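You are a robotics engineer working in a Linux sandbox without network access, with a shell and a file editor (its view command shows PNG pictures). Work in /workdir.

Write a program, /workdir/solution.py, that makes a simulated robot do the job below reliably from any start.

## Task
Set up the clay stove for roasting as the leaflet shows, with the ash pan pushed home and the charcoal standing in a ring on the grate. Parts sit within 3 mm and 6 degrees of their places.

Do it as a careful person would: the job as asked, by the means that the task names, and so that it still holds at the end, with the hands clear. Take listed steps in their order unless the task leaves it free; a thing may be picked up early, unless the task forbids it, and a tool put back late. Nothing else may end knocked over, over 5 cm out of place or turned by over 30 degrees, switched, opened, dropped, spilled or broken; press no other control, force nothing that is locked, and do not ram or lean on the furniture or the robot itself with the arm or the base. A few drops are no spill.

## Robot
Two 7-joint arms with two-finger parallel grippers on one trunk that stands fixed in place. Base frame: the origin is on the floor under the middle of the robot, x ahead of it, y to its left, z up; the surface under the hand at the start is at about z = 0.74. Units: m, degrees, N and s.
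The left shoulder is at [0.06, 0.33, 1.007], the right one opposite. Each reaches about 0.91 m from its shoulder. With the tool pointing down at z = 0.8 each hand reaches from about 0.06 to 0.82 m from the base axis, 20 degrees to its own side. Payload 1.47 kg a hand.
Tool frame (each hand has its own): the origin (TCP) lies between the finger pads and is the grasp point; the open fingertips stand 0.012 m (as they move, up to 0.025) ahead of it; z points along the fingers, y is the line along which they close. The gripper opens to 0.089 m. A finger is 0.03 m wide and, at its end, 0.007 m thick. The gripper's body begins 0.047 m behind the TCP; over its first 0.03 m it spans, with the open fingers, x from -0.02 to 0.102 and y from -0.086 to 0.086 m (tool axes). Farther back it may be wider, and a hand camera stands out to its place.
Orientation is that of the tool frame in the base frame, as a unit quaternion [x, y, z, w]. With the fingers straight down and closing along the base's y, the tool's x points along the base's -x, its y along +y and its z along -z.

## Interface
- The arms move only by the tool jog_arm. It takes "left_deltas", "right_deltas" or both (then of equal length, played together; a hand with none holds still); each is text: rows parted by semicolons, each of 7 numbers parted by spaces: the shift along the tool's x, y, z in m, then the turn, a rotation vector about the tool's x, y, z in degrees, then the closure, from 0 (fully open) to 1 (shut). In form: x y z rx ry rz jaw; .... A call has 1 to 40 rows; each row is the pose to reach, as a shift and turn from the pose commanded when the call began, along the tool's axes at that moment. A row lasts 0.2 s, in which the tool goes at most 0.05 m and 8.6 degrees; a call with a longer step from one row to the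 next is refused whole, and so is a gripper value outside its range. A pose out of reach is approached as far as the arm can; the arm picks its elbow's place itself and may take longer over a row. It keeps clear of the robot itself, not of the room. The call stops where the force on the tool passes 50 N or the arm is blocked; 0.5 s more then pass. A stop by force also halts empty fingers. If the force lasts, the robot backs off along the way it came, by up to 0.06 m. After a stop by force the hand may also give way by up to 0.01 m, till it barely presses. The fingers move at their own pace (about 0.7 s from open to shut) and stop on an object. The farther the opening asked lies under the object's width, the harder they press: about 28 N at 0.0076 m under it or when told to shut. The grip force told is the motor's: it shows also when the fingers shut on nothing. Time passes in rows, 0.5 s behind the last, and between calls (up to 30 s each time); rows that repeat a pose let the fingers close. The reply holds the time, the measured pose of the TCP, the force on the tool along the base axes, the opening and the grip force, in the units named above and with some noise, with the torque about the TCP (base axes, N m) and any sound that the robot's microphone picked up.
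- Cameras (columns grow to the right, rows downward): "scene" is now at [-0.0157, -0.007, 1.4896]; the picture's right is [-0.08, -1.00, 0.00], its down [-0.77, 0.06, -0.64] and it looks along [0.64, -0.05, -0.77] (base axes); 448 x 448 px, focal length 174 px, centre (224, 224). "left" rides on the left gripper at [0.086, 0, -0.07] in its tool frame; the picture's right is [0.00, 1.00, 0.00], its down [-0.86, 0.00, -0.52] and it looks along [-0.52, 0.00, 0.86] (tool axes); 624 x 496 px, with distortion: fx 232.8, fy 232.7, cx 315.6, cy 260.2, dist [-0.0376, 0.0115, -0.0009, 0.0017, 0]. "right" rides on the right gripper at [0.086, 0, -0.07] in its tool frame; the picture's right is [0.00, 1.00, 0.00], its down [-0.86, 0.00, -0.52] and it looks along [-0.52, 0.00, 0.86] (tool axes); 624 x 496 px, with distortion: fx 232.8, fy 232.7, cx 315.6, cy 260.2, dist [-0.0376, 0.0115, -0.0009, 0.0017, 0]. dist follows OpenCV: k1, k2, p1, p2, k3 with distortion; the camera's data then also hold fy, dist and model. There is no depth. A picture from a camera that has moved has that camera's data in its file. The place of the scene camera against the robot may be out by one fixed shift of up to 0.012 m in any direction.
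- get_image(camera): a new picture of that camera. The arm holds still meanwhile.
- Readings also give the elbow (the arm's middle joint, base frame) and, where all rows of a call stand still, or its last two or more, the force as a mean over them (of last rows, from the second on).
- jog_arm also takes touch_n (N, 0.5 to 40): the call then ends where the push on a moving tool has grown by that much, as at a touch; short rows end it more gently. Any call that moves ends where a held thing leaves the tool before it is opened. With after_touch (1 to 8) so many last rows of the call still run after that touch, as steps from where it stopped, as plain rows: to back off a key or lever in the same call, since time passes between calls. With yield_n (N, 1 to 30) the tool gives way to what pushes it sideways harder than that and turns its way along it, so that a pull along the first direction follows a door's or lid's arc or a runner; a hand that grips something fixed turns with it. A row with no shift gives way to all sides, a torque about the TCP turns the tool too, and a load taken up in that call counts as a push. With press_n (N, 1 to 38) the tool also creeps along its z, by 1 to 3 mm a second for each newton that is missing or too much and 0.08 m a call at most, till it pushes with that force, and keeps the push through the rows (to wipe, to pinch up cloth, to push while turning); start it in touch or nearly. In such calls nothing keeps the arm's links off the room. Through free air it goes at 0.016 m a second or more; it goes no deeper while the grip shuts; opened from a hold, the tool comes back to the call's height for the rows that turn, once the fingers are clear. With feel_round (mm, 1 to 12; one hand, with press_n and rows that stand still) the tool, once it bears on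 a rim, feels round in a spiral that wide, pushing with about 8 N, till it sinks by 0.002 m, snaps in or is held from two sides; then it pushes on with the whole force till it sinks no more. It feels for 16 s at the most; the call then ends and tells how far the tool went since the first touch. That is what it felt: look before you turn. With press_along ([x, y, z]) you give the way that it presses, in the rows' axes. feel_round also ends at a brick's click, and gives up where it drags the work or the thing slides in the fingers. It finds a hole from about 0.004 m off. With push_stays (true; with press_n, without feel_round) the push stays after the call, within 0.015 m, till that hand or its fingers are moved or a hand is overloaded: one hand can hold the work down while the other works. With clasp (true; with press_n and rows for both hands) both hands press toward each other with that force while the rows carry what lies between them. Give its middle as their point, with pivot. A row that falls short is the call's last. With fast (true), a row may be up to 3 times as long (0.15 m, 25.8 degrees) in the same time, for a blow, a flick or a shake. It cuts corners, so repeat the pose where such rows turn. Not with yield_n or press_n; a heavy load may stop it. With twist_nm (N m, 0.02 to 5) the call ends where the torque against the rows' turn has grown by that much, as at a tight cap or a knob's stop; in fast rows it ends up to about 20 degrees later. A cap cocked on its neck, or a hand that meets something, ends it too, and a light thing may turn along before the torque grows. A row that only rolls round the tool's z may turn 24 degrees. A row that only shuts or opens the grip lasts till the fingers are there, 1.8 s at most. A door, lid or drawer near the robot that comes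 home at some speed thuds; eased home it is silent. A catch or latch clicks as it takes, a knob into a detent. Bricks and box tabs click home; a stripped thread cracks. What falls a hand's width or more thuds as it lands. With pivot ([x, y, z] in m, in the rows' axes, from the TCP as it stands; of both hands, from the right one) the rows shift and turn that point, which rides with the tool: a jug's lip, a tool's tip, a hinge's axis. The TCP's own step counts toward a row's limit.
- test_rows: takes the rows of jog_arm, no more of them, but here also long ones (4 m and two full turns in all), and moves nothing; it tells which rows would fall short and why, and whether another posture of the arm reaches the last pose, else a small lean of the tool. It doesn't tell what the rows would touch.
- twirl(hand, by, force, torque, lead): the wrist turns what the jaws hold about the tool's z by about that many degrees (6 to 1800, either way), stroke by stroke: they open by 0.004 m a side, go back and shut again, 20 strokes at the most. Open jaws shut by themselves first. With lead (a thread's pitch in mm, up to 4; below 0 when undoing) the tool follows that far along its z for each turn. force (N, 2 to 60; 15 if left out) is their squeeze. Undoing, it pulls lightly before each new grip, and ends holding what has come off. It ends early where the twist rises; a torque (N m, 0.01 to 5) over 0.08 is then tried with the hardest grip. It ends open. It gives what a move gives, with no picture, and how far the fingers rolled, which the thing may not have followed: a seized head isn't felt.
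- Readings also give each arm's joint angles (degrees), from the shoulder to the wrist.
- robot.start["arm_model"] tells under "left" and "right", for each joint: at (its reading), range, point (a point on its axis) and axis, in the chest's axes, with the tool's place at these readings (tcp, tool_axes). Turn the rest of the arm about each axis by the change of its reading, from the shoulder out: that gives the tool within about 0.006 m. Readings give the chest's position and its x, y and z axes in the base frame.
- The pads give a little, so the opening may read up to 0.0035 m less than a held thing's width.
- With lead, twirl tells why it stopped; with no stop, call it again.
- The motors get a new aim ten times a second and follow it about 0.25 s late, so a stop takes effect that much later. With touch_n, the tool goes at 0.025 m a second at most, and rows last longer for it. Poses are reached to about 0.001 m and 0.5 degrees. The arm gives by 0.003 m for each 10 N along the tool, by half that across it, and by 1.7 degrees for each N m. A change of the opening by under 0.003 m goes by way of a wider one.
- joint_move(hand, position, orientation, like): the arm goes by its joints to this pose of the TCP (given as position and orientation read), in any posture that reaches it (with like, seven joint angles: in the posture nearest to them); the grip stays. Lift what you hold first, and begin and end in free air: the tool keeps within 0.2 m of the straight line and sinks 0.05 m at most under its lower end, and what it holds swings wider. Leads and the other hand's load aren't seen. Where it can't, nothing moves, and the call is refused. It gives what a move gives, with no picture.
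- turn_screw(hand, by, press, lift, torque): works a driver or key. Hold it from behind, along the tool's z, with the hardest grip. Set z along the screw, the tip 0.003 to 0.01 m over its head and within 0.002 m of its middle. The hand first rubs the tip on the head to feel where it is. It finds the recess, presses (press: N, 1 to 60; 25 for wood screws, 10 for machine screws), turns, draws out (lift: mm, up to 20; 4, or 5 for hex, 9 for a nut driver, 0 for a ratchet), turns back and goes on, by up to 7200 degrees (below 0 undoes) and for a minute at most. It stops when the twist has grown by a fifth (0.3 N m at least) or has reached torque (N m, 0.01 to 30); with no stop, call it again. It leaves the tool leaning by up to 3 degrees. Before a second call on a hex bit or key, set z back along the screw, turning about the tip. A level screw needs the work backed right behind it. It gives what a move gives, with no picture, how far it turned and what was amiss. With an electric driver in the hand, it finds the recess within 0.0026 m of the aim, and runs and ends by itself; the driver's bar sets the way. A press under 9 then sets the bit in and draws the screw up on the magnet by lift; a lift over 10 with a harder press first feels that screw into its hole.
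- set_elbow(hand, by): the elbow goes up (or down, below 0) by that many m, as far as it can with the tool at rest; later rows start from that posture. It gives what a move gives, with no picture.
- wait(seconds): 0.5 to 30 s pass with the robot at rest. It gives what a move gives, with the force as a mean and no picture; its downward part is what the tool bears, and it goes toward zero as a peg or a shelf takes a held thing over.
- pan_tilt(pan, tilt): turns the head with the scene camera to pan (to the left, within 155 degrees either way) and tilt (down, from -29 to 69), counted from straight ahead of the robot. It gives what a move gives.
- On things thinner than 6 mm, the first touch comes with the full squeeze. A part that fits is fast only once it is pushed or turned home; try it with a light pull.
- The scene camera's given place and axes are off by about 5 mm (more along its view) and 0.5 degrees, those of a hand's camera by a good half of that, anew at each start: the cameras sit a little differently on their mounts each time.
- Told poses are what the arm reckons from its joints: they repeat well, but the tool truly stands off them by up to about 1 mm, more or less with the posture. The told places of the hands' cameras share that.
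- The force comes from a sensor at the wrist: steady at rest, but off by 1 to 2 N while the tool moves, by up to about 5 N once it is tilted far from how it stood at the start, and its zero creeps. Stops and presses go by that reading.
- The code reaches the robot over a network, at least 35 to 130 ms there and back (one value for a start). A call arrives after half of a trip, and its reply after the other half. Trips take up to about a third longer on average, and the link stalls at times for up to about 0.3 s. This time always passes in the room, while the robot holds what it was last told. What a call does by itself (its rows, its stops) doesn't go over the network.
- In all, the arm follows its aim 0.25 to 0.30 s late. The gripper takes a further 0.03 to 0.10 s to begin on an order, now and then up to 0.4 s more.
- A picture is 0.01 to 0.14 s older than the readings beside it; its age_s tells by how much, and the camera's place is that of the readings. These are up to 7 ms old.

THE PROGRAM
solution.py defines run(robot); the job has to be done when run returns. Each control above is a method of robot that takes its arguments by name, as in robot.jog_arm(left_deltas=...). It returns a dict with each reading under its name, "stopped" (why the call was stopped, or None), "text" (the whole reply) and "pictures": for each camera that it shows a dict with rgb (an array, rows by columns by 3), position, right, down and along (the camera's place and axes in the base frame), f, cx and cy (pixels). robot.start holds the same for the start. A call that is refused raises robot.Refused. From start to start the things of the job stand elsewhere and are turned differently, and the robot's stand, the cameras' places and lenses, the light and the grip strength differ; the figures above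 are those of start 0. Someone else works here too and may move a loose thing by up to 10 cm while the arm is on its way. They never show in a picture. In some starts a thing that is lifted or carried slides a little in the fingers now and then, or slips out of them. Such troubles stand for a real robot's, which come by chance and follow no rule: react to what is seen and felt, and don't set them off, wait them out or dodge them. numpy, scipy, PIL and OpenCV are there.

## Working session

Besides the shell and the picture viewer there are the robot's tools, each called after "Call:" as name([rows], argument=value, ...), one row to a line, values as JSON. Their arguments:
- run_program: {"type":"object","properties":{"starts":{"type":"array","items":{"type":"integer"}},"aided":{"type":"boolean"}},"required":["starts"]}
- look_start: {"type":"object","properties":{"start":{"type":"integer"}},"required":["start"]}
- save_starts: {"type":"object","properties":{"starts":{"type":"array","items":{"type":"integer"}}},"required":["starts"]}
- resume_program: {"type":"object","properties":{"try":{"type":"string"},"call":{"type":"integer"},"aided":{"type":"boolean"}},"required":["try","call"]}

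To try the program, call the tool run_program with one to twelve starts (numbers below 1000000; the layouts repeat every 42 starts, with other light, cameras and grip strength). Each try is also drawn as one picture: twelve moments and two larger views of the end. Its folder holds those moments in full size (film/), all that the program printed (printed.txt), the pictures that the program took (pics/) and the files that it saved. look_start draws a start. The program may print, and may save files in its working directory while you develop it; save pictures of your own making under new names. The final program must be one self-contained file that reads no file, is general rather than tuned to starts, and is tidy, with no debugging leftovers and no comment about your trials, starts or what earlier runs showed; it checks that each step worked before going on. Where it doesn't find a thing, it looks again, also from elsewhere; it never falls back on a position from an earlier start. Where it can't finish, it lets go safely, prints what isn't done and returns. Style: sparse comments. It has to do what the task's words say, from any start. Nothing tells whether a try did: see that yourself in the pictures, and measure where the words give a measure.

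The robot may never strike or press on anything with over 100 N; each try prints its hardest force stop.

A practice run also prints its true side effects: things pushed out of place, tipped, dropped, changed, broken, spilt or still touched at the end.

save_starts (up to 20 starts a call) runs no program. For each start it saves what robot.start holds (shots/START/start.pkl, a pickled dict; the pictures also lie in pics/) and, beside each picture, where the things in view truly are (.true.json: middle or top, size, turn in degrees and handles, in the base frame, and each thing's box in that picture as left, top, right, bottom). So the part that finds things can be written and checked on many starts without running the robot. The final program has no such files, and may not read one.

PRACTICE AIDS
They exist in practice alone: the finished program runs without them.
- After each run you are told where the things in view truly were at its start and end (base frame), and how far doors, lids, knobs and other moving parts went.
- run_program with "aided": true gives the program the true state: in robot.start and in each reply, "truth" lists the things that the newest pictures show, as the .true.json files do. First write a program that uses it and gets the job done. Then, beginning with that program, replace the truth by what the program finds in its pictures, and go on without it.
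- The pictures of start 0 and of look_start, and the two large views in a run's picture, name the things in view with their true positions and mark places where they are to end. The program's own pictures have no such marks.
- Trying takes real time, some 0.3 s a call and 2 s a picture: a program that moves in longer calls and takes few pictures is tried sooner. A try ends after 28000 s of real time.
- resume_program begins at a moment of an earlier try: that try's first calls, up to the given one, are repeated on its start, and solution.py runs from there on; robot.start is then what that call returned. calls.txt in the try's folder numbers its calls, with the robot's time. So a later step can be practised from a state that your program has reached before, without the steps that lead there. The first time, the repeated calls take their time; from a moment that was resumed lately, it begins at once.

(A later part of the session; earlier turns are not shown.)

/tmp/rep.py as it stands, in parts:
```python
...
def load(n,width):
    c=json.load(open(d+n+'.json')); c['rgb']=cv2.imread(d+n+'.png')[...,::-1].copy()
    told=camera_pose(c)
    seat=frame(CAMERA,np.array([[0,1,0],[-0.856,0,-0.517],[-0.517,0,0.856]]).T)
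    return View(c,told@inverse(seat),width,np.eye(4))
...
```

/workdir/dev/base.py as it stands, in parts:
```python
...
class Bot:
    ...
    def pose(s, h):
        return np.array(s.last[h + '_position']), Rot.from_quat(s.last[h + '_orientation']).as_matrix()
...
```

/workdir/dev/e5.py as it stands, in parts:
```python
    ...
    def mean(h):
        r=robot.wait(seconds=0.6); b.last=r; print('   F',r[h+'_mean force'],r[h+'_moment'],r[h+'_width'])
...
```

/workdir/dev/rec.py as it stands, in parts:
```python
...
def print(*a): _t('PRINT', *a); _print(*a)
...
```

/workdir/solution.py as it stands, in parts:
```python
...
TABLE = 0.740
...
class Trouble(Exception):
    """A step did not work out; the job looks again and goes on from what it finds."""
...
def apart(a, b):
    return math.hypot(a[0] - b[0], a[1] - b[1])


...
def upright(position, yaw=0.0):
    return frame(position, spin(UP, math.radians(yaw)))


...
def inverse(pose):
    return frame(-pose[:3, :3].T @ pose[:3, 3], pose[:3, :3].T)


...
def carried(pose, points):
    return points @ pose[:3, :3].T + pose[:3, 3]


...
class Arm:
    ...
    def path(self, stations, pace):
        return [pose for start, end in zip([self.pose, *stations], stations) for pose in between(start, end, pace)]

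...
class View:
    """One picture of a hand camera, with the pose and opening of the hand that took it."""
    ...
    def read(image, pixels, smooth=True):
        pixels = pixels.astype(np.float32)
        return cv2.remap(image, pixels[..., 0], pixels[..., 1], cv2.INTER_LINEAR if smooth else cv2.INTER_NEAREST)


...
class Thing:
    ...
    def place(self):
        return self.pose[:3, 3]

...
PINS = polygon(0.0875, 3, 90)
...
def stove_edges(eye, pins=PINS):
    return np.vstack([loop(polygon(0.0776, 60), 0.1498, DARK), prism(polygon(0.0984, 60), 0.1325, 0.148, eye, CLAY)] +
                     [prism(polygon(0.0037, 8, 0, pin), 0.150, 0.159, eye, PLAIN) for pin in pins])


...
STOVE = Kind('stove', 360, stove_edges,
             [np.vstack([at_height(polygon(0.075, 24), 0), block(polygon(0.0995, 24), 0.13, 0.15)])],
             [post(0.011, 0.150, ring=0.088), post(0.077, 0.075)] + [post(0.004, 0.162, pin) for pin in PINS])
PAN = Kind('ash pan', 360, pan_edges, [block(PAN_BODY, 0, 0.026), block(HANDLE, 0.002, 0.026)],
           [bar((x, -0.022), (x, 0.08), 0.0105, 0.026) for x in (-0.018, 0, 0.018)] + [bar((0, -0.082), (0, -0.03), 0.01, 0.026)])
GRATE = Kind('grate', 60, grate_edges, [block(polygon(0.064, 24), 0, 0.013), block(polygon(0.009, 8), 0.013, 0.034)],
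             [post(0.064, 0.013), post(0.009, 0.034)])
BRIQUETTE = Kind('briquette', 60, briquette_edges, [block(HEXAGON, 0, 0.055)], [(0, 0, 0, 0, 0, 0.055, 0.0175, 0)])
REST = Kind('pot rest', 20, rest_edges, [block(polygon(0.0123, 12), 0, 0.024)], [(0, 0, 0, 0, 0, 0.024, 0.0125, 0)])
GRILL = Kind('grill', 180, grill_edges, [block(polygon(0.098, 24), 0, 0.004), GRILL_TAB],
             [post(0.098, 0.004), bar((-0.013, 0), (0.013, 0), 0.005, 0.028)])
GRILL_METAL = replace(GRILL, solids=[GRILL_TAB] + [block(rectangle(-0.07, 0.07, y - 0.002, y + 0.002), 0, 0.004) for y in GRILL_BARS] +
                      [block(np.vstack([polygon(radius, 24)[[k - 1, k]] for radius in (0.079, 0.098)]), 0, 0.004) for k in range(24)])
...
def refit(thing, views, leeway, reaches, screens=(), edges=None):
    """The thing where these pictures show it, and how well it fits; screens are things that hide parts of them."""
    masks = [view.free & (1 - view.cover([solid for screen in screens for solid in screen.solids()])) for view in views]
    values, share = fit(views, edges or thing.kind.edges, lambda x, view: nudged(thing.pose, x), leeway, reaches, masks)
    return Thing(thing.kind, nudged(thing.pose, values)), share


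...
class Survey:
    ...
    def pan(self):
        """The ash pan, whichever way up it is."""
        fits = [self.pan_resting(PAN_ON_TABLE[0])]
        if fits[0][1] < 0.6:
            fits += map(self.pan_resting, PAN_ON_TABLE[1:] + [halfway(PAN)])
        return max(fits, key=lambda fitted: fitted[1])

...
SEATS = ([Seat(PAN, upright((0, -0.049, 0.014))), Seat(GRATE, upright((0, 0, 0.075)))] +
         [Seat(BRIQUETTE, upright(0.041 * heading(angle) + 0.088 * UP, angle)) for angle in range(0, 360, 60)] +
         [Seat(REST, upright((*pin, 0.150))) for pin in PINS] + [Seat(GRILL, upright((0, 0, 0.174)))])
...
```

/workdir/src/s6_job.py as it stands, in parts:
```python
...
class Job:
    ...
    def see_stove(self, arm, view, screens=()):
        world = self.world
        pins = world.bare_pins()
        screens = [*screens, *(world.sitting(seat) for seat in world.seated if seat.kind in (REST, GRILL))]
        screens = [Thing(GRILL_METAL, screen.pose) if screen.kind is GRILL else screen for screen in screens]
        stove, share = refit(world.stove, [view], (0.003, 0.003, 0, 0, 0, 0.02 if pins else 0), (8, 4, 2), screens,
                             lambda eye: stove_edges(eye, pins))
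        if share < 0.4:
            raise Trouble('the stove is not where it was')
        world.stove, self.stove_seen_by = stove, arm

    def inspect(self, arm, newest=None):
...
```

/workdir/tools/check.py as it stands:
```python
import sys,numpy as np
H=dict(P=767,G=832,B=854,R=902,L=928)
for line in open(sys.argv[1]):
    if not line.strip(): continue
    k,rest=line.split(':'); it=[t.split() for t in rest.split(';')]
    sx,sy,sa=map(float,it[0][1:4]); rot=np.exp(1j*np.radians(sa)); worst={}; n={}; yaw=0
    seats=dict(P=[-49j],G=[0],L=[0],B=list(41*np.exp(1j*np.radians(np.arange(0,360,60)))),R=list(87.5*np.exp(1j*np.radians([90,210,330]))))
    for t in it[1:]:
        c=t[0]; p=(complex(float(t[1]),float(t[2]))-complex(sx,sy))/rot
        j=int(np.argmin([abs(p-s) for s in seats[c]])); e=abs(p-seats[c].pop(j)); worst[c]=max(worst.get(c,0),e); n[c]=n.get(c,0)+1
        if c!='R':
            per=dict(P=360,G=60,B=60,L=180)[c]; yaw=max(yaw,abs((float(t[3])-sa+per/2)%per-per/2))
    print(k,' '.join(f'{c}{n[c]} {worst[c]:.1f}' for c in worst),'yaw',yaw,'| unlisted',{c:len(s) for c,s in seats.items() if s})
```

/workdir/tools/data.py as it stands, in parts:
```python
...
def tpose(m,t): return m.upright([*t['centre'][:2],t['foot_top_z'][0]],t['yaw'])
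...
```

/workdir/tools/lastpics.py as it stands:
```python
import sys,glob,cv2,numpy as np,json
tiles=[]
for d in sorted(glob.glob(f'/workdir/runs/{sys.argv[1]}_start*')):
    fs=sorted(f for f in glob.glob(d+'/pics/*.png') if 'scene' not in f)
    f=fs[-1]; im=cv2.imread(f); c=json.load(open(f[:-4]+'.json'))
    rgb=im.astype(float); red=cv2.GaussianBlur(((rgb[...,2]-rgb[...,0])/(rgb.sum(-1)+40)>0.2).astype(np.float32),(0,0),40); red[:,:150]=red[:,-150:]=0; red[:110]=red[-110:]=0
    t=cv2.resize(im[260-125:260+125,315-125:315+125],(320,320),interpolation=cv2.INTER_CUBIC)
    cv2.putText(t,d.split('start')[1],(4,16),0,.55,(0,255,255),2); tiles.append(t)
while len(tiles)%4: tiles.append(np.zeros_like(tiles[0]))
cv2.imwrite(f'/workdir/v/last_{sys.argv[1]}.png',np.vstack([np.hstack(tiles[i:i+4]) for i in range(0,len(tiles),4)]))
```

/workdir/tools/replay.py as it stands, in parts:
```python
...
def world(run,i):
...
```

```bash
cd /workdir; cat tools/data.py | head -50; cat > /tmp/zfree.py <<'E'
import sys,glob,pickle,numpy as np,cv2
sys.path.insert(0,'/workdir/tools'); sys.path.insert(0,'/workdir')
from data import tpose
import solution as m
from solution import *
K={'ash pan':PAN,'clay grate':GRATE,'charcoal briquette':BRIQUETTE,'pot rest':REST,'round grill':GRILL}
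KN={k.name:k for k in K.values()}
rows=[]
for r in sorted(glob.glob('/workdir/runs/0[23]*/log.pkl')):
    L=pickle.load(open(r,'rb'))
    if 'mounts' not in L or not L['views'][-1]['truth']: continue
    for i,f in enumerate(L['fits']):
        if f['who']!='see_stove' or i==0 or L['fits'][i-1]['who']!='held': continue
        h=L['fits'][i-1]; vi=f['views'][0]; V=L['views'][vi]
        if vi+1>=len(L['views']): continue
        p=dict(V['pic']); p['rgb']=cv2.imdecode(p['rgb'],1); v=View(p,V['tool'],V['width'],L['mounts'][V['hand']])
        st=Thing(STOVE,f['before']); kind=KN[h['kind']]
        T=L['views'][vi+1]['truth'] or []; S=[t for t in T if t['name']=='clay stove']
        if not S: continue
        S=tpose(m,S[0]); held=Thing(kind,h['after'])
        rests=[tpose(m,t) for t in T if t['name']=='pot rest' and 'foot_top_z' in t]
        on=[j for j,pin in enumerate(PINS) if any(np.linalg.norm(q[:3,3]-carried(S,np.r_[pin,.15]))<.006 and apart(q[:3,3],held.place)>.02 for q in rests)]
        pins=[pin for j,pin in enumerate(PINS) if j not in on]
        scr=[Thing(GRILL_METAL,held.pose) if kind is GRILL else held]+[Thing(REST,st.pose@upright((*PINS[j],.15))) for j in on]
        res=[refit(st,[v],(0.003,0.003,z,0,0,0.02 if pins else 0),(8,4,2),scr,lambda eye: stove_edges(eye,pins)) for z in (0,0.0015)]
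        c=[tpose(m,t) for t in T if K.get(t['name']) is kind and 'foot_top_z' in t and apart(tpose(m,t)[:3,3],held.place)<.008]
        if not c: continue
        P=inverse(S)@c[0]; s=min((s for s in SEATS if s.kind is kind),key=lambda s:apart(s.pose[:3,3],P[:3,3]))
        e=(c[0][:3,3]-(S@s.pose)[:3,3])[:2]
        d=[((x[0].pose@s.pose)[:3,3]-(f['after']@s.pose)[:3,3])[:2] for x in res]
        rows.append((kind.name,r.split('/')[-2],*(e+d[0])*1000,*(e+d[1])*1000,res[0][1],res[1][1],(res[1][0].place[2]-TABLE)*1000,*(v.tool[:2,0])))
pickle.dump(rows,open('/tmp/zf.pkl','wb'))
for k in KN:
    A=np.array([r[2:] for r in rows if r[0]==k])
    if len(A):
        a,b=np.hypot(A[:,0],A[:,1]),np.hypot(A[:,2],A[:,3])
        print(k,len(A),'fixed rms %.2f max %.2f | free rms %.2f max %.2f'%(np.sqrt((a**2).mean()),a.max(),np.sqrt((b**2).mean()),b.max()),'share min/5%% %.2f %.2f -> %.2f %.2f'%(A[:,4].min(),np.percentile(A[:,4],5),A[:,5].min(),np.percentile(A[:,5],5)),'z mean %.2f sd %.2f max %.2f'%(A[:,6].mean(),A[:,6].std(),abs(A[:,6]).max()))
E
timeout 560 python /tmp/zfree.py
```

```text
import pickle, glob, numpy as np, cv2, os
from scipy.spatial.transform import Rotation
def module(*extra):
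    import types, sys
    m=types.ModuleType('sol'); sys.modules['sol']=m
    for f in sorted(glob.glob('/workdir/src/s*.py')): exec(compile(open(f).read(),f,'exec'),m.__dict__)
    return m
def views(m,path,mounts=None):
    D=pickle.load(open(path,'rb')); out=[]
    for e in D['log']:
        p=dict(e['pic']); p['rgb']=cv2.imdecode(p['rgb'],1); h=e['hand']; r=e['read']
        tool=m.frame(r[h+'_position'],Rotation.from_quat(r[h+'_orientation']).as_matrix())
        v=m.View(p,tool,r[h+'_width'],np.eye(4) if mounts is None else mounts[h]); v.hand=h; v.tag=e['tag']; v.truth=e['truth']; v.reading=r
        out.append(v)
    return out
def alltruth(V):
    T={}
    for v in V:
        for t in v.truth or []:
            if 'foot_top_z' not in t: continue
            if not any(k[0]==t['name'] and np.linalg.norm(np.array(k[1])-t['centre'])<0.004 for k in T): T[(t['name'],tuple(t['centre']))]=t
    return list(T.values())
def draw(m,v,items,scale=2,crop=None,gamma=0.7):
    im=cv2.resize((255*(v.rgb/255.)**gamma).astype(np.uint8),None,fx=scale,fy=scale,interpolation=cv2.INTER_CUBIC)
    for edges,pose,col in items:
        pts,px,n,c=m.spread(v,edges,pose,2.0)
        for p in px:
            q=(p+.5)*scale-.5
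            if abs(q).max()<5000: cv2.circle(im,(int(q[0]*8),int(q[1]*8)),6,col,-1,cv2.LINE_AA,3)
    if crop is not None:
        x,y,r=crop; x=int(x*scale); y=int(y*scale); r=int(r*scale)
        im=cv2.getRectSubPix(im,(2*r,2*r),(x,y))
    return im[::-1,::-1]
def save(f,ims,cols=3):
    ims=[np.ascontiguousarray(i) for i in ims]
    while len(ims)%cols: ims.append(np.zeros_like(ims[0]))
    cv2.imwrite('/workdir/v/'+f,np.vstack([np.hstack(ims[i:i+cols]) for i in range(0,len(ims),cols)])[:,:,::-1])

def calibrated(m,path):
    V=views(m,path)
    N=np.mean([m.inverse(v.tool)@v.told for v in V],0); N=m.frame(N[:3,3],Rotation.from_matrix(N[:3,:3]).as_matrix())
    for v in V: v.tool=v.told@m.inverse(N)
    for h in('left','right'):
        mount,sh=m.calibrate([v for v in V if v.hand==h and v.width>.08 and v.tag in('start','V1','V3','V4','park')][:5])
        for v in V:
            if v.hand==h: v.remount(mount)
    return V
def oldviews(m,pattern,hand=None):
    """single-picture pickles of the early experiments; width is guessed"""
    out=[]
grate 23 fixed rms 0.98 max 1.41 | free rms 0.98 max 1.45 share min/5% 0.95 0.96 -> 0.97 0.97 z mean 0.16 sd 0.42 max 0.96
briquette 137 fixed rms 0.92 max 2.18 | free rms 0.91 max 1.97 share min/5% 0.89 0.96 -> 0.95 0.97 z mean 0.11 sd 0.43 max 1.05
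pot rest 65 fixed rms 0.97 max 1.87 | free rms 0.95 max 1.61 share min/5% 0.61 0.71 -> 0.88 0.94 z mean -0.16 sd 0.51 max 1.55
grill 18 fixed rms 1.18 max 2.24 | free rms 1.18 max 2.19 share min/5% 0.96 0.99 -> 0.97 0.99 z mean -0.12 sd 0.39 max 0.81
```

```bash
cd /workdir; cat > /tmp/shares.py <<'E'
import sys,glob,pickle,numpy as np,cv2,collections
sys.path.insert(0,'/workdir/tools'); sys.path.insert(0,'/workdir')
from data import tpose
import solution as m
from solution import *
K={'ash pan':PAN,'clay grate':GRATE,'charcoal briquette':BRIQUETTE,'pot rest':REST,'round grill':GRILL}
KN={k.name:k for k in K.values()}
D=collections.defaultdict(list); Z=collections.defaultdict(list)
for r in sorted(glob.glob('/workdir/runs/0[23]*/log.pkl')):
    L=pickle.load(open(r,'rb')); best={}
    if 'mounts' not in L: continue
    for f in L['fits']:
        if f['who'] in('take','inspect','see_stove'):
            key=(f['who'],f['kind'],f['views'][0],tuple(np.round(f['before'][:2,3],3)))
            if key not in best or f['share']>best[key]['share']: best[key]=f
    for key,f in best.items():
        V=L['views'][key[2]]; D[key[:2]+(V['tag'],)].append(f['share'])
        if key[0]=='take' and f['kind'] in('grill','grate','ash pan') and f['after'][2,3]<0.77:
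            p=dict(V['pic']); p['rgb']=cv2.imdecode(p['rgb'],1); v=View(p,V['tool'],V['width'],L['mounts'][V['hand']])
            t,s=refit(Thing(KN[f['kind']],f['before']),[v],(0.004,0.004,0.0015,0,0,0.1),(12,6,3,2))
            T=[tpose(m,q) for q in V['truth'] or [] if K.get(q['name']) is KN[f['kind']] and 'foot_top_z' in q]
            if T: Z[f['kind']].append((f['share'],s,apart(f['after'][:3,3],T[0][:3,3])*1000,apart(t.place,T[0][:3,3])*1000,(t.place[2]-f['before'][2,3])*1000))
for k,v in sorted(D.items()): print(k,len(v),np.round(np.sort(v)[:8],2),round(np.median(v),2))
for k,v in Z.items():
    v=np.array(v); print(k,len(v),'share',np.sort(v[:,0])[:4].round(2),np.sort(v[:,1])[:4].round(2),'median err',np.median(v[:,2:4],0).round(2),'90%',np.percentile(v[:,2:4],90,0).round(2),'z',np.median(v[:,4]).round(2),v[:,4].std().round(2))
E
timeout 560 python /tmp/shares.py
```

```text
('inspect', 'ash pan', 'inspect') 82 [0. 0. 0. 0. 0. 0. 0. 0.] 0.75
('inspect', 'briquette', 'inspect') 2400 [0.08 0.09 0.1  0.1  0.1  0.11 0.12 0.12] 1.0
('inspect', 'grate', 'inspect') 64 [0.12 0.15 0.17 1.   1.   1.   1.   1.  ] 1.0
('inspect', 'grill', 'inspect') 55 [0.16 0.17 0.19 0.2  0.2  0.2  0.59 0.66] 0.89
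('inspect', 'pot rest', 'inspect') 312 [0.59 0.93 0.94 0.94 0.94 0.94 0.94 0.94] 1.0
('see_stove', 'stove', 'carry') 90 [0.9  0.98 0.99 0.99 0.99 0.99 1.   1.  ] 1.0
('see_stove', 'stove', 'inspect') 881 [0.53 0.63 0.66 0.69 0.69 0.79 0.8  0.88] 1.0
('see_stove', 'stove', 'set_down') 633 [0.57 0.61 0.65 0.69 0.7  0.72 0.72 0.72] 0.98
('see_stove', 'stove', 'take') 92 [0.67 0.7  0.72 0.72 0.72 0.74 0.74 0.76] 0.91
('take', 'ash pan', 'take') 144 [0.05 0.07 0.09 0.1  0.13 0.53 0.54 0.54] 0.84
('take', 'briquette', 'take') 492 [0.   0.01 0.02 0.05 0.07 0.07 0.14 0.15] 1.0
('take', 'grate', 'take') 64 [0.75 0.83 0.84 0.89 0.89 0.89 0.92 0.92] 0.98
('take', 'grill', 'take') 55 [0.51 0.58 0.58 0.6  0.61 0.62 0.62 0.63] 0.75
('take', 'pot rest', 'take') 212 [0.   0.   0.   0.56 0.57 0.6  0.61 0.67] 0.98
ash pan 143 share [0.05 0.07 0.09 0.1 ] [0.05 0.07 0.11 0.12] median err [1.04 1.04] 90% [2.18 2.21] z 0.33 1.31
grate 56 share [0.75 0.89 0.92 0.92] [0.89 0.9  0.91 0.93] median err [0.63 0.67] 90% [1.45 1.46] z -0.57 0.44
grill 52 share [0.51 0.58 0.58 0.6 ] [0.48 0.55 0.55 0.58] median err [0.78 0.81] 90% [1.5  1.44] z -0.55 0.57
```

```bash
cd /workdir; grep -c "fit inspect ash pan.* 0.00 " runs/0[23]*/trace.txt | grep -v ":0"; grep "fit inspect ash pan" runs/037*/trace.txt runs/036*/trace.txt runs/028*/trace.txt| cut -c1-150
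python - <<'E'
import re
p='/workdir/src/s6_job.py'; s=open(p).read()
old="""        stove, share = refit(world.stove, [view], (0.003, 0.003, 0, 0, 0, 0.02 if pins else 0), (8, 4, 2), screens,
                             lambda eye: stove_edges(eye, pins))
        if share < 0.4:
            raise Trouble('the stove is not where it was')
        world.stove, self.stove_seen_by = stove, arm
"""
new="""        leeway = (0.003, 0.003, 0.0015, 0, 0, 0.02 if pins else 0)  # the height takes up the camera's own error
        stove, share = refit(world.stove, [view], leeway, (8, 4, 2), screens, lambda eye: stove_edges(eye, pins))
        if share < 0.4:
            raise Trouble('the stove is not where it was')
        world.stove, self.stove_seen_by = Thing(STOVE, upright((*stove.place[:2], TABLE), stove.yaw)), arm
"""
assert old in s; open(p,'w').write(s.replace(old,new))
E
bash tools/build.sh final; diff solution.py /tmp/final_v2.py
```

```text
runs/021_start17/trace.txt:10
runs/027_start111/trace.txt:2
runs/032_start8/trace.txt:2
runs/037_start59/trace.txt: 165.5    fit inspect ash pan (0.5073,-0.1363,0.7540,31.6) 0.76 d [-0.5, -0.4, 0.0] 0.0
runs/037_start60/trace.txt: 221.8    fit inspect ash pan (0.5617,-0.0862,0.7540,149.6) 0.83 d [-0.2, 0.1, 0.0] 0.0
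runs/037_start62/trace.txt: 166.6    fit inspect ash pan (0.6039,0.0300,0.7540,6.5) 0.81 d [-0.1, 0.3, 0.0] -0.0
runs/037_start63/trace.txt: 246.8    fit inspect ash pan (0.5220,0.0662,0.7540,-154.7) 0.80 d [2.0, 0.1, 0.0] -0.0
runs/037_start63/trace.txt: 275.8    fit inspect ash pan (0.5217,0.0664,0.7540,-154.7) 0.80 d [1.9, -0.2, 0.0] 0.0
runs/037_start72/trace.txt: 209.8    fit inspect ash pan (0.5284,-0.0444,0.7540,-21.0) 0.83 d [1.7, -0.1, 0.0] -0.0
runs/037_start83/trace.txt: 249.9    fit inspect ash pan (0.4031,0.1789,0.7540,-170.3) 0.75 d [-0.2, 0.5, 0.0] -0.0
runs/036_start1026/trace.txt: 557.4    fit inspect ash pan (0.5524,-0.1005,0.7540,27.6) 0.75 d [0.1, -0.1, 0.0] -0.0
runs/028_start125/trace.txt: 278.5    fit inspect ash pan (0.4230,0.0132,0.7540,2.8) 0.79 d [-1.0, 0.1, 0.0] -0.0
runs/028_start14/trace.txt: 181.7    fit inspect ash pan (0.5282,-0.0474,0.7540,-53.9) 0.67 d [-1.0, 0.1, 0.0] -0.0
runs/028_start20/trace.txt: 327.5    fit inspect ash pan (0.5754,-0.0195,0.7540,27.4) 0.79 d [-0.1, -0.2, 0.0] -0.0
runs/028_start27/trace.txt: 276.5    fit inspect ash pan (0.5611,-0.0431,0.7540,-23.6) 0.75 d [1.4, -0.5, 0.0] -0.0
runs/028_start60/trace.txt: 290.6    fit inspect ash pan (0.5500,-0.1036,0.7540,31.0) 0.92 d [-0.3, -0.5, 0.0] 0.0
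runs/028_start7/trace.txt: 176.9    fit inspect ash pan (0.5775,-0.0384,0.7540,16.5) 0.58 d [-1.0, -0.1, 0.0] -0.0
1838 solution.py
1608,1609c1608,1609
<         leeway = (0.003, 0.003, 0.0015, 0, 0, 0.02 if pins else 0)  # the height takes up the camera's own error
<         stove, share = refit(world.stove, [view], leeway, (8, 4, 2), screens, lambda eye: stove_edges(eye, pins))
---
>         stove, share = refit(world.stove, [view], (0.003, 0.003, 0, 0, 0, 0.02 if pins else 0), (8, 4, 2), screens,
>                              lambda eye: stove_edges(eye, pins))
1612c1612
<         world.stove, self.stove_seen_by = Thing(STOVE, upright((*stove.place[:2], TABLE), stove.yaw)), arm
---
>         world.stove, self.stove_seen_by = stove, arm
```

```bash
cd /workdir; cp solution.py /tmp/final_v3.py; md5sum solution.py; python -c "import solution"; df -h /workdir | tail -1
```

```text
a2044afb02ab5823490ac3c92b7c2a51  solution.py
/dev/vda        252G   11G   71G  14% /
```

Call:
run_program(starts=[1044,1045,1046,1047,1048,1049,1050,1051,1052,1053,1054,1055])

```text
start 1044: the program ran to its end; ended at 659 s after 319 calls; force stops 0; side effects: none; picture: runs/040_start1044/film.png
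truly, at the start (base frame, m): clay stove middle [0.649, -0.136, 0.821], turned -13.0 degrees; ash pan middle [0.691, 0.142, 0.758], turned -90.0 degrees; clay grate middle [0.71, 0.27, 0.762], turned -90.0 degrees; charcoal briquette middle [0.718, 0.43, 0.767], turned -110.0 degrees; charcoal briquette middle [0.397, 0.109, 0.767], turned -10.0 degrees; charcoal briquette middle [0.484, 0.202, 0.772], turned -104.0 degrees; charcoal briquette middle [0.579, 0.232, 0.772], turned -142.0 degrees; charcoal briquette middle [0.525, 0.052, 0.767], turned 155.0 degrees; charcoal briquette middle [0.286, 0.133, 0.767], turned 24.0 degrees; pot rest middle [0.344, -0.325, 0.752], turned 28.0 degrees; pot rest middle [0.443, -0.57, 0.752], turned 57.0 degrees; pot rest middle [0.41, -0.331, 0.752], turned 150.0 degrees; round grill middle [0.649, -0.401, 0.759], turned 69.0 degrees; charcoal tray middle [0.622, 0.225, 0.747], turned -90.0 degrees; grill tray middle [0.622, -0.425, 0.747], turned -90.0 degrees
truly, at the end (base frame, m): clay stove middle [0.649, -0.135, 0.821], turned -13.0 degrees; ash pan middle [0.638, -0.184, 0.767], turned -13.0 degrees; charcoal briquette middle [0.689, -0.146, 0.854], turned 167.0 degrees; charcoal briquette middle [0.661, -0.174, 0.854], turned -73.0 degrees; charcoal briquette middle [0.621, -0.165, 0.854], turned -133.0 degrees; charcoal briquette middle [0.676, -0.105, 0.854], turned 167.0 degrees; charcoal briquette middle [0.609, -0.125, 0.854], turned 107.0 degrees; charcoal briquette middle [0.637, -0.096, 0.854], turned 47.0 degrees; pot rest middle [0.714, -0.194, 0.902], turned -176.0 degrees; pot rest middle [0.565, -0.161, 0.902], turned 141.0 degrees; round grill middle [0.65, -0.136, 0.928], turned 168.0 degrees
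Looking again, as the briquette is not where it was.
Looking again, as a thing slipped out of the left hand.
The stove is set up.

start 1045: the program ran to its end; ended at 1041 s after 523 calls; force stops 0; side effects: none; picture: runs/040_start1045/film.png
truly, at the start (base frame, m): clay stove middle [0.703, -0.029, 0.821], turned -86.0 degrees; ash pan middle [0.76, 0.171, 0.758], turned -95.0 degrees; clay grate middle [0.791, 0.296, 0.762], turned -95.0 degrees; charcoal briquette middle [0.675, 0.447, 0.767], turned -58.0 degrees; charcoal briquette middle [0.458, 0.045, 0.767], turned 45.0 degrees; charcoal briquette middle [0.564, 0.315, 0.772], turned -139.0 degrees; charcoal briquette middle [0.636, 0.341, 0.772], turned 23.0 degrees; charcoal briquette middle [0.428, 0.364, 0.767], turned 154.0 degrees; charcoal briquette middle [0.428, -0.059, 0.767], turned 91.0 degrees; pot rest middle [0.495, -0.415, 0.758], turned -134.0 degrees; pot rest middle [0.567, -0.365, 0.757], turned -36.0 degrees; pot rest middle [0.482, -0.171, 0.752], turned -1.0 degrees; round grill middle [0.708, -0.38, 0.759], turned -89.0 degrees
truly, at the end (base frame, m): clay stove middle [0.554, -0.003, 0.821], turned -5.0 degrees; ash pan middle [0.549, -0.052, 0.767], turned -5.0 degrees; charcoal briquette middle [0.513, 0.0, 0.854], turned -125.0 degrees; charcoal briquette middle [0.536, 0.033, 0.854], turned 116.0 degrees; charcoal briquette middle [0.595, -0.006, 0.854], turned -5.0 degrees; charcoal briquette middle [0.572, -0.041, 0.854], turned 56.0 degrees; charcoal briquette middle [0.577, 0.031, 0.854], turned 116.0 degrees; charcoal briquette middle [0.53, -0.037, 0.854], turned 176.0 degrees; pot rest middle [0.479, -0.414, 0.758], turned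 -135.0 degrees; pot rest middle [0.626, -0.053, 0.902], turned 134.0 degrees; pot rest middle [0.474, -0.04, 0.902], turned 51.0 degrees; round grill middle [0.71, -0.383, 0.759], turned -91.0 degrees
Looking again, as the briquette is not where it was.
Looking again, as a thing slipped out of the left hand.
Looking again, as the pot rest is stuck fast.
Looking again, as a thing slipped out of the right hand.
Looking again, as the pot rest is stuck fast.
Looking again, as the pot rest is stuck fast.
Not in place: 1 pot rest, 1 grill

start 1046: the program ran to its end; ended at 631 s after 306 calls; force stops 0; side effects: none; picture: runs/040_start1046/film.png
truly, at the start (base frame, m): clay stove middle [0.756, -0.044, 0.821], turned 83.0 degrees; ash pan middle [0.698, 0.138, 0.758], turned -86.0 degrees; clay grate middle [0.71, 0.27, 0.762], turned -90.0 degrees; charcoal briquette middle [0.434, 0.059, 0.767], turned 177.0 degrees; charcoal briquette middle [0.406, 0.134, 0.767], turned -64.0 degrees; charcoal briquette middle [0.557, 0.41, 0.767], turned -114.0 degrees; charcoal briquette middle [0.563, 0.208, 0.772], turned 99.0 degrees; charcoal briquette middle [0.581, -0.033, 0.767], turned 166.0 degrees; charcoal briquette middle [0.443, -0.245, 0.767], turned 37.0 degrees; pot rest middle [0.458, 0.011, 0.752], turned -3.0 degrees; pot rest middle [0.441, -0.089, 0.752], turned -116.0 degrees; pot rest middle [0.379, -0.46, 0.752], turned 71.0 degrees; round grill middle [0.664, -0.437, 0.759], turned -90.0 degrees
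truly, at the end (base frame, m): clay stove middle [0.622, -0.099, 0.821], turned 9.0 degrees; ash pan middle [0.63, -0.148, 0.767], turned 9.0 degrees; charcoal briquette middle [0.648, -0.131, 0.854], turned 9.0 degrees; charcoal briquette middle [0.637, -0.061, 0.854], turned -111.0 degrees; charcoal briquette middle [0.663, -0.093, 0.854], turned -112.0 degrees; charcoal briquette middle [0.607, -0.138, 0.854], turned 9.0 degrees; pot rest middle [0.704, -0.13, 0.902], turned -122.0 degrees; round grill middle [0.623, -0.099, 0.928], turned 9.0 degrees
The stove is set up.

start 1047: the program ran to its end; ended at 630 s after 293 calls; force stops 0; side effects: none; picture: runs/040_start1047/film.png
truly, at the start (base frame, m): clay stove middle [0.665, 0.064, 0.821], turned -176.0 degrees; ash pan middle [0.691, 0.242, 0.758], turned -90.0 degrees; clay grate middle [0.71, 0.37, 0.762], turned -90.0 degrees; charcoal briquette middle [0.588, 0.339, 0.772], turned 86.0 degrees; charcoal briquette middle [0.497, 0.226, 0.772], turned 40.0 degrees; charcoal briquette middle [0.469, 0.106, 0.767], turned 114.0 degrees; charcoal briquette middle [0.398, 0.224, 0.767], turned 108.0 degrees; charcoal briquette middle [0.665, 0.509, 0.767], turned -81.0 degrees; charcoal briquette middle [0.377, 0.34, 0.767], turned 177.0 degrees; pot rest middle [0.452, 0.012, 0.752], turned -103.0 degrees; pot rest middle [0.349, -0.365, 0.752], turned 49.0 degrees; pot rest middle [0.519, -0.007, 0.752], turned -144.0 degrees; round grill middle [0.634, -0.338, 0.759], turned -7.0 degrees; charcoal tray middle [0.622, 0.325, 0.747], turned -90.0 degrees
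truly, at the end (base frame, m): clay stove middle [0.544, -0.03, 0.821], turned 163.0 degrees; ash pan middle [0.559, 0.018, 0.767], turned 163.0 degrees; clay grate middle [0.544, -0.03, 0.832], turned -17.0 degrees; charcoal briquette middle [0.535, 0.011, 0.854], turned 163.0 degrees; charcoal briquette middle [0.574, -0.001, 0.854], turned 43.0 degrees; charcoal briquette middle [0.505, -0.017, 0.854], turned 43.0 degrees; charcoal briquette middle [0.554, -0.07, 0.854], turned 163.0 degrees; charcoal briquette middle [0.583, -0.041, 0.854], turned -137.0 degrees; charcoal briquette middle [0.514, -0.058, 0.854], turned -137.0 degrees; pot rest middle [0.485, 0.035, 0.902], turned 99.0 degrees; pot rest middle [0.63, -0.009, 0.902], turned -105.0 degrees; pot rest middle [0.519, -0.113, 0.902], turned 77.0 degrees; round grill middle [0.545, -0.03, 0.928], turned -17.0 degrees
The stove is set up.

start 1048: the program ran to its end; ended at 645 s after 303 calls; force stops 0; side effects: none; picture: runs/040_start1048/film.png
truly, at the start (base frame, m): clay stove middle [0.651, 0.017, 0.821], turned -95.0 degrees; ash pan middle [0.741, 0.192, 0.758], turned -90.0 degrees; clay grate middle [0.637, 0.321, 0.762], turned 7.0 degrees; charcoal briquette middle [0.452, 0.345, 0.767], turned -138.0 degrees; charcoal briquette middle [0.404, 0.077, 0.767], turned -9.0 degrees; charcoal briquette middle [0.822, -0.087, 0.767], turned 36.0 degrees; charcoal briquette middle [0.696, 0.452, 0.767], turned 32.0 degrees; charcoal briquette middle [0.504, 0.073, 0.767], turned 148.0 degrees; charcoal briquette middle [0.439, -0.137, 0.767], turned 164.0 degrees; pot rest middle [0.432, -0.308, 0.752], turned 151.0 degrees; pot rest middle [0.711, -0.125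, 0.752], turned -84.0 degrees; pot rest middle [0.572, -0.561, 0.752], turned -95.0 degrees; round grill middle [0.717, -0.375, 0.759], turned -90.0 degrees
truly, at the end (base frame, m): clay stove middle [0.543, 0.007, 0.821], turned 180.0 degrees; ash pan middle [0.543, 0.057, 0.767], turned 180.0 degrees; clay grate middle [0.543, 0.007, 0.832], turned 61.0 degrees; charcoal briquette middle [0.523, 0.043, 0.854], turned -120.0 degrees; charcoal briquette middle [0.504, 0.008, 0.854], turned -120.0 degrees; charcoal briquette middle [0.565, 0.043, 0.854], turned -120.0 degrees; charcoal briquette middle [0.523, -0.029, 0.854], turned 59.0 degrees; charcoal briquette middle [0.564, -0.029, 0.854], turned 120.0 degrees; charcoal briquette middle [0.585, 0.007, 0.854], turned 119.0 degrees; pot rest middle [0.468, 0.051, 0.902], turned -10.0 degrees; pot rest middle [0.543, -0.08, 0.902], turned -106.0 degrees; pot rest middle [0.619, 0.051, 0.902], turned 66.0 degrees; round grill middle [0.544, 0.007, 0.928], turned 0.0 degrees
Looking again, as the briquette is not where it was.
The stove is set up.

start 1049: the program ran to its end; ended at 701 s after 327 calls; force stops 0; side effects: none; picture: runs/040_start1049/film.png
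truly, at the start (base frame, m): clay stove middle [0.614, 0.05, 0.821], turned -93.0 degrees; ash pan middle [0.823, 0.107, 0.753], turned 162.0 degrees; clay grate middle [0.728, 0.379, 0.762], turned -15.0 degrees; charcoal briquette middle [0.634, 0.607, 0.767], turned -156.0 degrees; charcoal briquette middle [0.446, 0.221, 0.767], turned -116.0 degrees; charcoal briquette middle [0.457, -0.038, 0.767], turned -178.0 degrees; charcoal briquette middle [0.6, 0.255, 0.772], turned 148.0 degrees; charcoal briquette middle [0.46, 0.082, 0.767], turned -39.0 degrees; charcoal briquette middle [0.465, 0.373, 0.767], turned 64.0 degrees; pot rest middle [0.691, -0.111, 0.752], turned 95.0 degrees; pot rest middle [0.509, -0.27, 0.757], turned 53.0 degrees; pot rest middle [0.534, -0.124, 0.752], turned -127.0 degrees; round grill middle [0.704, -0.295, 0.759], turned -91.0 degrees; grill tray middle [0.659, -0.293, 0.747], turned -91.0 degrees
truly, at the end (base frame, m): clay stove middle [0.407, 0.045, 0.821], turned 15.0 degrees; ash pan middle [0.419, -0.003, 0.767], turned 16.0 degrees; clay grate middle [0.408, 0.045, 0.832], turned -45.0 degrees; charcoal briquette middle [0.398, 0.005, 0.854], turned -105.0 degrees; charcoal briquette middle [0.436, 0.016, 0.854], turned 136.0 degrees; charcoal briquette middle [0.418, 0.084, 0.854], turned 15.0 degrees; charcoal briquette middle [0.378, 0.073, 0.854], turned -44.0 degrees; charcoal briquette middle [0.367, 0.033, 0.854], turned 16.0 degrees; charcoal briquette middle [0.447, 0.055, 0.854], turned 75.0 degrees; pot rest middle [0.346, -0.018, 0.902], turned 131.0 degrees; pot rest middle [0.383, 0.129, 0.902], turned -101.0 degrees; pot rest middle [0.492, 0.023, 0.902], turned -110.0 degrees; round grill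 middle [0.408, 0.045, 0.928], turned 16.0 degrees
The stove is set up.

start 1050: the program ran to its end; ended at 598 s after 280 calls; force stops 0; side effects: none; picture: runs/040_start1050/film.png
truly, at the start (base frame, m): clay stove middle [0.625, -0.083, 0.821], turned -90.0 degrees; ash pan middle [0.67, 0.133, 0.758], turned -93.0 degrees; clay grate middle [0.694, 0.26, 0.762], turned -93.0 degrees; charcoal briquette middle [0.612, 0.45, 0.767], turned 40.0 degrees; charcoal briquette middle [0.573, 0.318, 0.772], turned 68.0 degrees; charcoal briquette middle [0.778, 0.013, 0.767], turned -94.0 degrees; charcoal briquette middle [0.446, 0.376, 0.767], turned -178.0 degrees; charcoal briquette middle [0.541, 0.193, 0.772], turned 104.0 degrees; charcoal briquette middle [0.489, -0.078, 0.767], turned -168.0 degrees; pot rest middle [0.363, -0.346, 0.752], turned 41.0 degrees; pot rest middle [0.592, -0.253, 0.752], turned -171.0 degrees; pot rest middle [0.438, -0.311, 0.752], turned -159.0 degrees; round grill middle [0.635, -0.423, 0.759], turned 63.0 degrees; charcoal tray middle [0.604, 0.219, 0.747], turned -93.0 degrees; grill tray middle [0.622, -0.425, 0.747], turned -90.0 degrees
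truly, at the end (base frame, m): clay stove middle [0.625, -0.083, 0.821], turned -90.0 degrees; ash pan middle [0.576, -0.082, 0.767], turned -90.0 degrees; charcoal briquette middle [0.661, -0.103, 0.854], turned 150.0 degrees; charcoal briquette middle [0.626, -0.124, 0.854], turned -90.0 degrees; charcoal briquette middle [0.659, -0.061, 0.854], turned 30.0 degrees; pot rest middle [0.713, -0.083, 0.902], turned -168.0 degrees; pot rest middle [0.581, -0.159, 0.902], turned -89.0 degrees; round grill middle [0.626, -0.082, 0.928], turned -90.0 degrees
The stove is set up.

start 1051: the program ran to its end; ended at 663 s after 311 calls; force stops 0; side effects: none; picture: runs/040_start1051/film.png
truly, at the start (base frame, m): clay stove middle [0.739, -0.052, 0.821], turned -165.0 degrees; ash pan middle [0.691, 0.142, 0.758], turned -90.0 degrees; clay grate middle [0.71, 0.27, 0.762], turned -90.0 degrees; charcoal briquette middle [0.591, 0.247, 0.772], turned -140.0 degrees; charcoal briquette middle [0.475, 0.061, 0.767], turned 17.0 degrees; charcoal briquette middle [0.409, 0.366, 0.767], turned 123.0 degrees; charcoal briquette middle [0.544, 0.423, 0.767], turned 45.0 degrees; charcoal briquette middle [0.44, -0.106, 0.767], turned -155.0 degrees; charcoal briquette middle [0.398, 0.072, 0.767], turned 121.0 degrees; pot rest middle [0.525, -0.202, 0.752], turned -175.0 degrees; pot rest middle [0.409, -0.18, 0.752], turned 40.0 degrees; pot rest middle [0.473, -0.609, 0.752], turned 178.0 degrees; round grill middle [0.64, -0.47, 0.759], turned -23.0 degrees; charcoal tray middle [0.622, 0.225, 0.747], turned -90.0 degrees
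truly, at the end (base frame, m): clay stove middle [0.543, -0.033, 0.821], turned -175.0 degrees; ash pan middle [0.539, 0.017, 0.767], turned -175.0 degrees; clay grate middle [0.543, -0.033, 0.832], turned 5.0 degrees; charcoal briquette middle [0.561, 0.004, 0.854], turned -56.0 degrees; charcoal briquette middle [0.584, -0.03, 0.854], turned 124.0 degrees; charcoal briquette middle [0.503, -0.036, 0.854], turned 124.0 degrees; charcoal briquette middle [0.567, -0.067, 0.854], turned 5.0 degrees; charcoal briquette middle [0.526, -0.07, 0.854], turned -55.0 degrees; charcoal briquette middle [0.519, 0.001, 0.854], turned 125.0 degrees; pot rest middle [0.551, -0.12, 0.902], turned 11.0 degrees; pot rest middle [0.464, 0.005, 0.902], turned -174.0 degrees; round grill middle [0.544, -0.033, 0.928], turned 5.0 degrees
Looking again, as the fingers missed the briquette.
The stove is set up.

start 1052: the program ran to its end; ended at 615 s after 298 calls; force stops 0; side effects: none; picture: runs/040_start1052/film.png
truly, at the start (base frame, m): clay stove middle [0.655, -0.006, 0.821], turned -17.0 degrees; ash pan middle [0.848, -0.01, 0.753], turned 16.0 degrees; clay grate middle [0.719, 0.335, 0.762], turned -87.0 degrees; charcoal briquette middle [0.531, 0.168, 0.772], turned 79.0 degrees; charcoal briquette middle [0.614, 0.214, 0.772], turned -51.0 degrees; charcoal briquette middle [0.498, 0.472, 0.767], turned -82.0 degrees; charcoal briquette middle [0.413, 0.223, 0.767], turned 168.0 degrees; charcoal briquette middle [0.533, 0.235, 0.772], turned 48.0 degrees; charcoal briquette middle [0.471, 0.289, 0.767], turned -177.0 degrees; pot rest middle [0.491, -0.147, 0.752], turned -109.0 degrees; pot rest middle [0.522, -0.337, 0.757],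 turned 111.0 degrees; pot rest middle [0.659, -0.228, 0.752], turned -123.0 degrees; round grill middle [0.713, -0.371, 0.759], turned -88.0 degrees; grill tray middle [0.668, -0.372, 0.747], turned -88.0 degrees
truly, at the end (base frame, m): clay stove middle [0.524, -0.037, 0.821], turned -11.0 degrees; ash pan middle [0.515, -0.086, 0.767], turned -11.0 degrees; clay grate middle [0.524, -0.037, 0.832], turned -131.0 degrees; charcoal briquette middle [0.538, -0.076, 0.854], turned 169.0 degrees; charcoal briquette middle [0.564, -0.045, 0.854], turned 49.0 degrees; charcoal briquette middle [0.484, -0.03, 0.854], turned 49.0 degrees; charcoal briquette middle [0.498, -0.068, 0.854], turned 109.0 degrees; charcoal briquette middle [0.511, 0.001, 0.854], turned 49.0 degrees; charcoal briquette middle [0.551, -0.007, 0.854], turned -131.0 degrees; pot rest middle [0.542, 0.049, 0.902], turned -23.0 degrees; pot rest middle [0.59, -0.095, 0.902], turned -119.0 degrees; pot rest middle [0.441, -0.065, 0.902], turned 128.0 degrees; round grill middle [0.525, -0.037, 0.928], turned -11.0 degrees
The stove is set up.

start 1053: the program ran to its end; ended at 706 s after 332 calls; force stops 0; side effects: none; picture: runs/040_start1053/film.png
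truly, at the start (base frame, m): clay stove middle [0.651, -0.039, 0.821], turned 91.0 degrees; ash pan middle [0.678, 0.141, 0.758], turned -90.0 degrees; clay grate middle [0.697, 0.269, 0.762], turned -90.0 degrees; charcoal briquette middle [0.503, 0.441, 0.767], turned -95.0 degrees; charcoal briquette middle [0.67, 0.438, 0.767], turned -139.0 degrees; charcoal briquette middle [0.501, 0.051, 0.767], turned 126.0 degrees; charcoal briquette middle [0.548, 0.269, 0.772], turned 93.0 degrees; charcoal briquette middle [0.548, 0.183, 0.772], turned -40.0 degrees; charcoal briquette middle [0.462, -0.069, 0.767], turned -104.0 degrees; pot rest middle [0.681, -0.257, 0.752], turned -151.0 degrees; pot rest middle [0.556, -0.257, 0.752], turned -28.0 degrees; pot rest middle [0.606, -0.605, 0.752], turned 25.0 degrees; round grill middle [0.667, -0.425, 0.759], turned -90.0 degrees
truly, at the end (base frame, m): clay stove middle [0.532, -0.015, 0.821], turned 23.0 degrees; ash pan middle [0.551, -0.061, 0.767], turned 23.0 degrees; clay grate middle [0.532, -0.015, 0.832], turned -157.0 degrees; charcoal briquette middle [0.499, 0.01, 0.854], turned 23.0 degrees; charcoal briquette middle [0.527, -0.056, 0.854], turned -97.0 degrees; charcoal briquette middle [0.57, 0.0, 0.854], turned 143.0 degrees; charcoal briquette middle [0.537, 0.026, 0.854], turned 143.0 degrees; charcoal briquette middle [0.493, -0.031, 0.854], turned -38.0 degrees; charcoal briquette middle [0.565, -0.041, 0.854], turned 83.0 degrees; pot rest middle [0.619, -0.026, 0.902], turned 8.0 degrees; pot rest middle [0.478, -0.085, 0.902], turned -6.0 degrees; pot rest middle [0.498, 0.066, 0.902], turned 130.0 degrees; round grill middle [0.532, -0.015, 0.928], turned 22.0 degrees
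Looking again, as the briquette is not where it was.
The stove is set up.

start 1054: the program ran to its end; ended at 673 s after 311 calls; force stops 0; side effects: none; picture: runs/040_start1054/film.png
truly, at the start (base frame, m): clay stove middle [0.613, -0.131, 0.821], turned -90.0 degrees; ash pan middle [0.717, 0.197, 0.758], turned -87.0 degrees; clay grate middle [0.639, 0.323, 0.762], turned -67.0 degrees; charcoal briquette middle [0.395, 0.364, 0.767], turned -49.0 degrees; charcoal briquette middle [0.845, -0.006, 0.767], turned 43.0 degrees; charcoal briquette middle [0.484, 0.059, 0.767], turned 25.0 degrees; charcoal briquette middle [0.582, 0.08, 0.767], turned 160.0 degrees; charcoal briquette middle [0.505, 0.331, 0.772], turned -72.0 degrees; charcoal briquette middle [0.416, 0.079, 0.767], turned 119.0 degrees; pot rest middle [0.676, -0.286, 0.759], turned -127.0 degrees; pot rest middle [0.425, -0.169, 0.752], turned -73.0 degrees; pot rest middle [0.371, -0.321, 0.752], turned -179.0 degrees; round grill middle [0.641, -0.382, 0.759], turned 1.0 degrees; grill tray middle [0.642, -0.427, 0.747], turned 1.0 degrees
truly, at the end (base frame, m): clay stove middle [0.613, -0.131, 0.821], turned -90.0 degrees; ash pan middle [0.564, -0.13, 0.767], turned -90.0 degrees; charcoal briquette middle [0.649, -0.109, 0.854], turned 90.0 degrees; charcoal briquette middle [0.648, -0.15, 0.854], turned -30.0 degrees; charcoal briquette middle [0.614, -0.172, 0.854], turned -90.0 degrees; charcoal briquette middle [0.579, -0.15, 0.854], turned -150.0 degrees; pot rest middle [0.701, -0.131, 0.902], turned 24.0 degrees; pot rest middle [0.57, -0.206, 0.902], turned -107.0 degrees; round grill middle [0.613, -0.131, 0.928], turned -90.0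 degrees
The stove is set up.

start 1055: the program ran to its end; ended at 594 s after 288 calls; force stops 0; side effects: none; picture: runs/040_start1055/film.png
truly, at the start (base frame, m): clay stove middle [0.608, 0.307, 0.821], turned -178.0 degrees; ash pan middle [0.732, 0.546, 0.758], turned -90.0 degrees; clay grate middle [0.75, 0.674, 0.762], turned -90.0 degrees; charcoal briquette middle [0.59, 0.458, 0.767], turned 88.0 degrees; charcoal briquette middle [0.537, 0.531, 0.772], turned -139.0 degrees; charcoal briquette middle [0.457, 0.372, 0.767], turned 71.0 degrees; charcoal briquette middle [0.571, 0.682, 0.772], turned 10.0 degrees; charcoal briquette middle [0.384, 0.387, 0.767], turned -115.0 degrees; pot rest middle [0.471, -0.076, 0.757], turned -107.0 degrees; pot rest middle [0.42, 0.213, 0.752], turned -71.0 degrees; pot rest middle [0.47, 0.097, 0.757], turned -96.0 degrees; round grill middle [0.636, -0.014, 0.759], turned -9.0 degrees; grill tray middle [0.604, -0.018, 0.747], turned -92.0 degrees
truly, at the end (base frame, m): clay stove middle [0.608, 0.307, 0.821], turned -178.0 degrees; ash pan middle [0.607, 0.357, 0.767], turned -178.0 degrees; clay grate middle [0.609, 0.308, 0.832], turned -177.0 degrees; charcoal briquette middle [0.65, 0.308, 0.854], turned -118.0 degrees; charcoal briquette middle [0.568, 0.306, 0.854], turned 2.0 degrees; charcoal briquette middle [0.589, 0.271, 0.854], turned -59.0 degrees; charcoal briquette middle [0.628, 0.343, 0.854], turned -118.0 degrees; charcoal briquette middle [0.63, 0.272, 0.854], turned 122.0 degrees; charcoal briquette middle [0.586, 0.342, 0.854], turned -58.0 degrees; pot rest middle [0.531, 0.349, 0.902], turned -164.0 degrees; pot rest middle [0.612, 0.219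, 0.902], turned 113.0 degrees; pot rest middle [0.684, 0.354, 0.902], turned 102.0 degrees; round grill middle [0.61, 0.307, 0.928], turned 2.0 degrees; red napkin middle [0.483, -0.508, 0.757], its own corners [[0.414, -0.429, 0.741], [0.411, -0.582, 0.741], [0.549, -0.557, 0.741], [0.531, -0.419, 0.743]], 28% lying open
The stove is set up.
```

```bash
cd /workdir; cat > /tmp/e040.txt <<'E'
1044: S 649 -135 -13; P 638 -184 -13; B 689 -146 167; B 661 -174 -73; B 621 -165 -133; B 676 -105 167; B 609 -125 107; B 637 -96 47; R 714 -194; R 565 -161; L 650 -136 168
1045: S 554 -3 -5; P 549 -52 -5; B 513 0 -125; B 536 33 116; B 595 -6 -5; B 572 -41 56; B 577 31 116; B 530 -37 176; R 626 -53; R 474 -40
1046: S 622 -99 9; P 630 -148 9; B 648 -131 9; B 637 -61 -111; B 663 -93 -112; B 607 -138 9; R 704 -130; L 623 -99 9
1047: S 544 -30 163; P 559 18 163; G 544 -30 -17; B 535 11 163; B 574 -1 43; B 505 -17 43; B 554 -70 163; B 583 -41 -137; B 514 -58 -137; R 485 35; R 630 -9; R 519 -113; L 545 -30 -17
1048: S 543 7 180; P 543 57 180; G 543 7 61; B 523 43 -120; B 504 8 -120; B 565 43 -120; B 523 -29 59; B 564 -29 120; B 585 7 119; R 468 51; R 543 -80; R 619 51; L 544 7 0
1049: S 407 45 15; P 419 -3 16; G 408 45 -45; B 398 5 -105; B 436 16 136; B 418 84 15; B 378 73 -44; B 367 33 16; B 447 55 75; R 346 -18; R 383 129; R 492 23; L 408 45 16
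1050: S 625 -83 -90; P 576 -82 -90; B 661 -103 150; B 626 -124 -90; B 659 -61 30; R 713 -83; R 581 -159; L 626 -82 -90
1051: S 543 -33 -175; P 539 17 -175; G 543 -33 5; B 561 4 -56; B 584 -30 124; B 503 -36 124; B 567 -67 5; B 526 -70 -55; B 519 1 125; R 551 -120; R 464 5; L 544 -33 5
1052: S 524 -37 -11; P 515 -86 -11; G 524 -37 -131; B 538 -76 169; B 564 -45 49; B 484 -30 49; B 498 -68 109; B 511 1 49; B 551 -7 -131; R 542 49; R 590 -95; R 441 -65; L 525 -37 -11
1053: S 532 -15 23; P 551 -61 23; G 532 -15 -157; B 499 10 23; B 527 -56 -97; B 570 0 143; B 537 26 143; B 493 -31 -38; B 565 -41 83; R 619 -26; R 478 -85; R 498 66; L 532 -15 22
1054: S 613 -131 -90; P 564 -130 -90; B 649 -109 90; B 648 -150 -30; B 614 -172 -90; B 579 -150 -150; R 701 -131; R 570 -206; L 613 -131 -90
1055: S 608 307 -178; P 607 357 -178; G 609 308 -177; B 650 308 -118; B 568 306 2; B 589 271 -59; B 628 343 -118; B 630 272 122; B 586 342 -58; R 531 349; R 612 219; R 684 354; L 610 307 2
E
python tools/check.py /tmp/e040.txt; python tools/lastpics.py 040
```

```text
1044 P1 1.3 B6 1.8 R2 1.2 L1 1.4 yaw 1.0 | unlisted {'G': 1, 'R': 1}
1045 P1 0.8 B6 1.3 R2 0.7 yaw 1.0 | unlisted {'G': 1, 'L': 1, 'R': 1}
1046 P1 0.7 B4 0.8 R1 0.5 L1 1.0 yaw 1.0 | unlisted {'G': 1, 'B': 2, 'R': 2}
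1047 P1 1.3 G1 0.0 B6 1.1 R3 1.5 L1 1.0 yaw 0 | unlisted {}
1048 P1 1.0 G1 0.0 B6 2.2 R3 0.8 L1 1.0 yaw 1.0 | unlisted {}
1049 P1 1.0 G1 1.0 B6 1.7 R3 1.4 L1 1.0 yaw 1.0 | unlisted {}
1050 P1 1.0 B3 2.1 R2 0.5 L1 1.4 yaw 0 | unlisted {'G': 1, 'B': 3, 'R': 1}
1051 P1 1.2 G1 0.0 B6 1.0 R2 1.1 L1 1.0 yaw 1.0 | unlisted {'R': 1}
1052 P1 1.0 G1 0.0 B6 0.9 R3 1.3 L1 1.0 yaw 0 | unlisted {}
1053 P1 0.9 G1 0.0 B6 1.4 R3 1.3 L1 0.0 yaw 1.0 | unlisted {}
1054 P1 1.0 B4 2.1 R2 1.1 L1 0.0 yaw 0 | unlisted {'G': 1, 'B': 2, 'R': 1}
1055 P1 1.3 G1 1.4 B6 1.1 R3 1.9 L1 2.0 yaw 1.0 | unlisted {}
```

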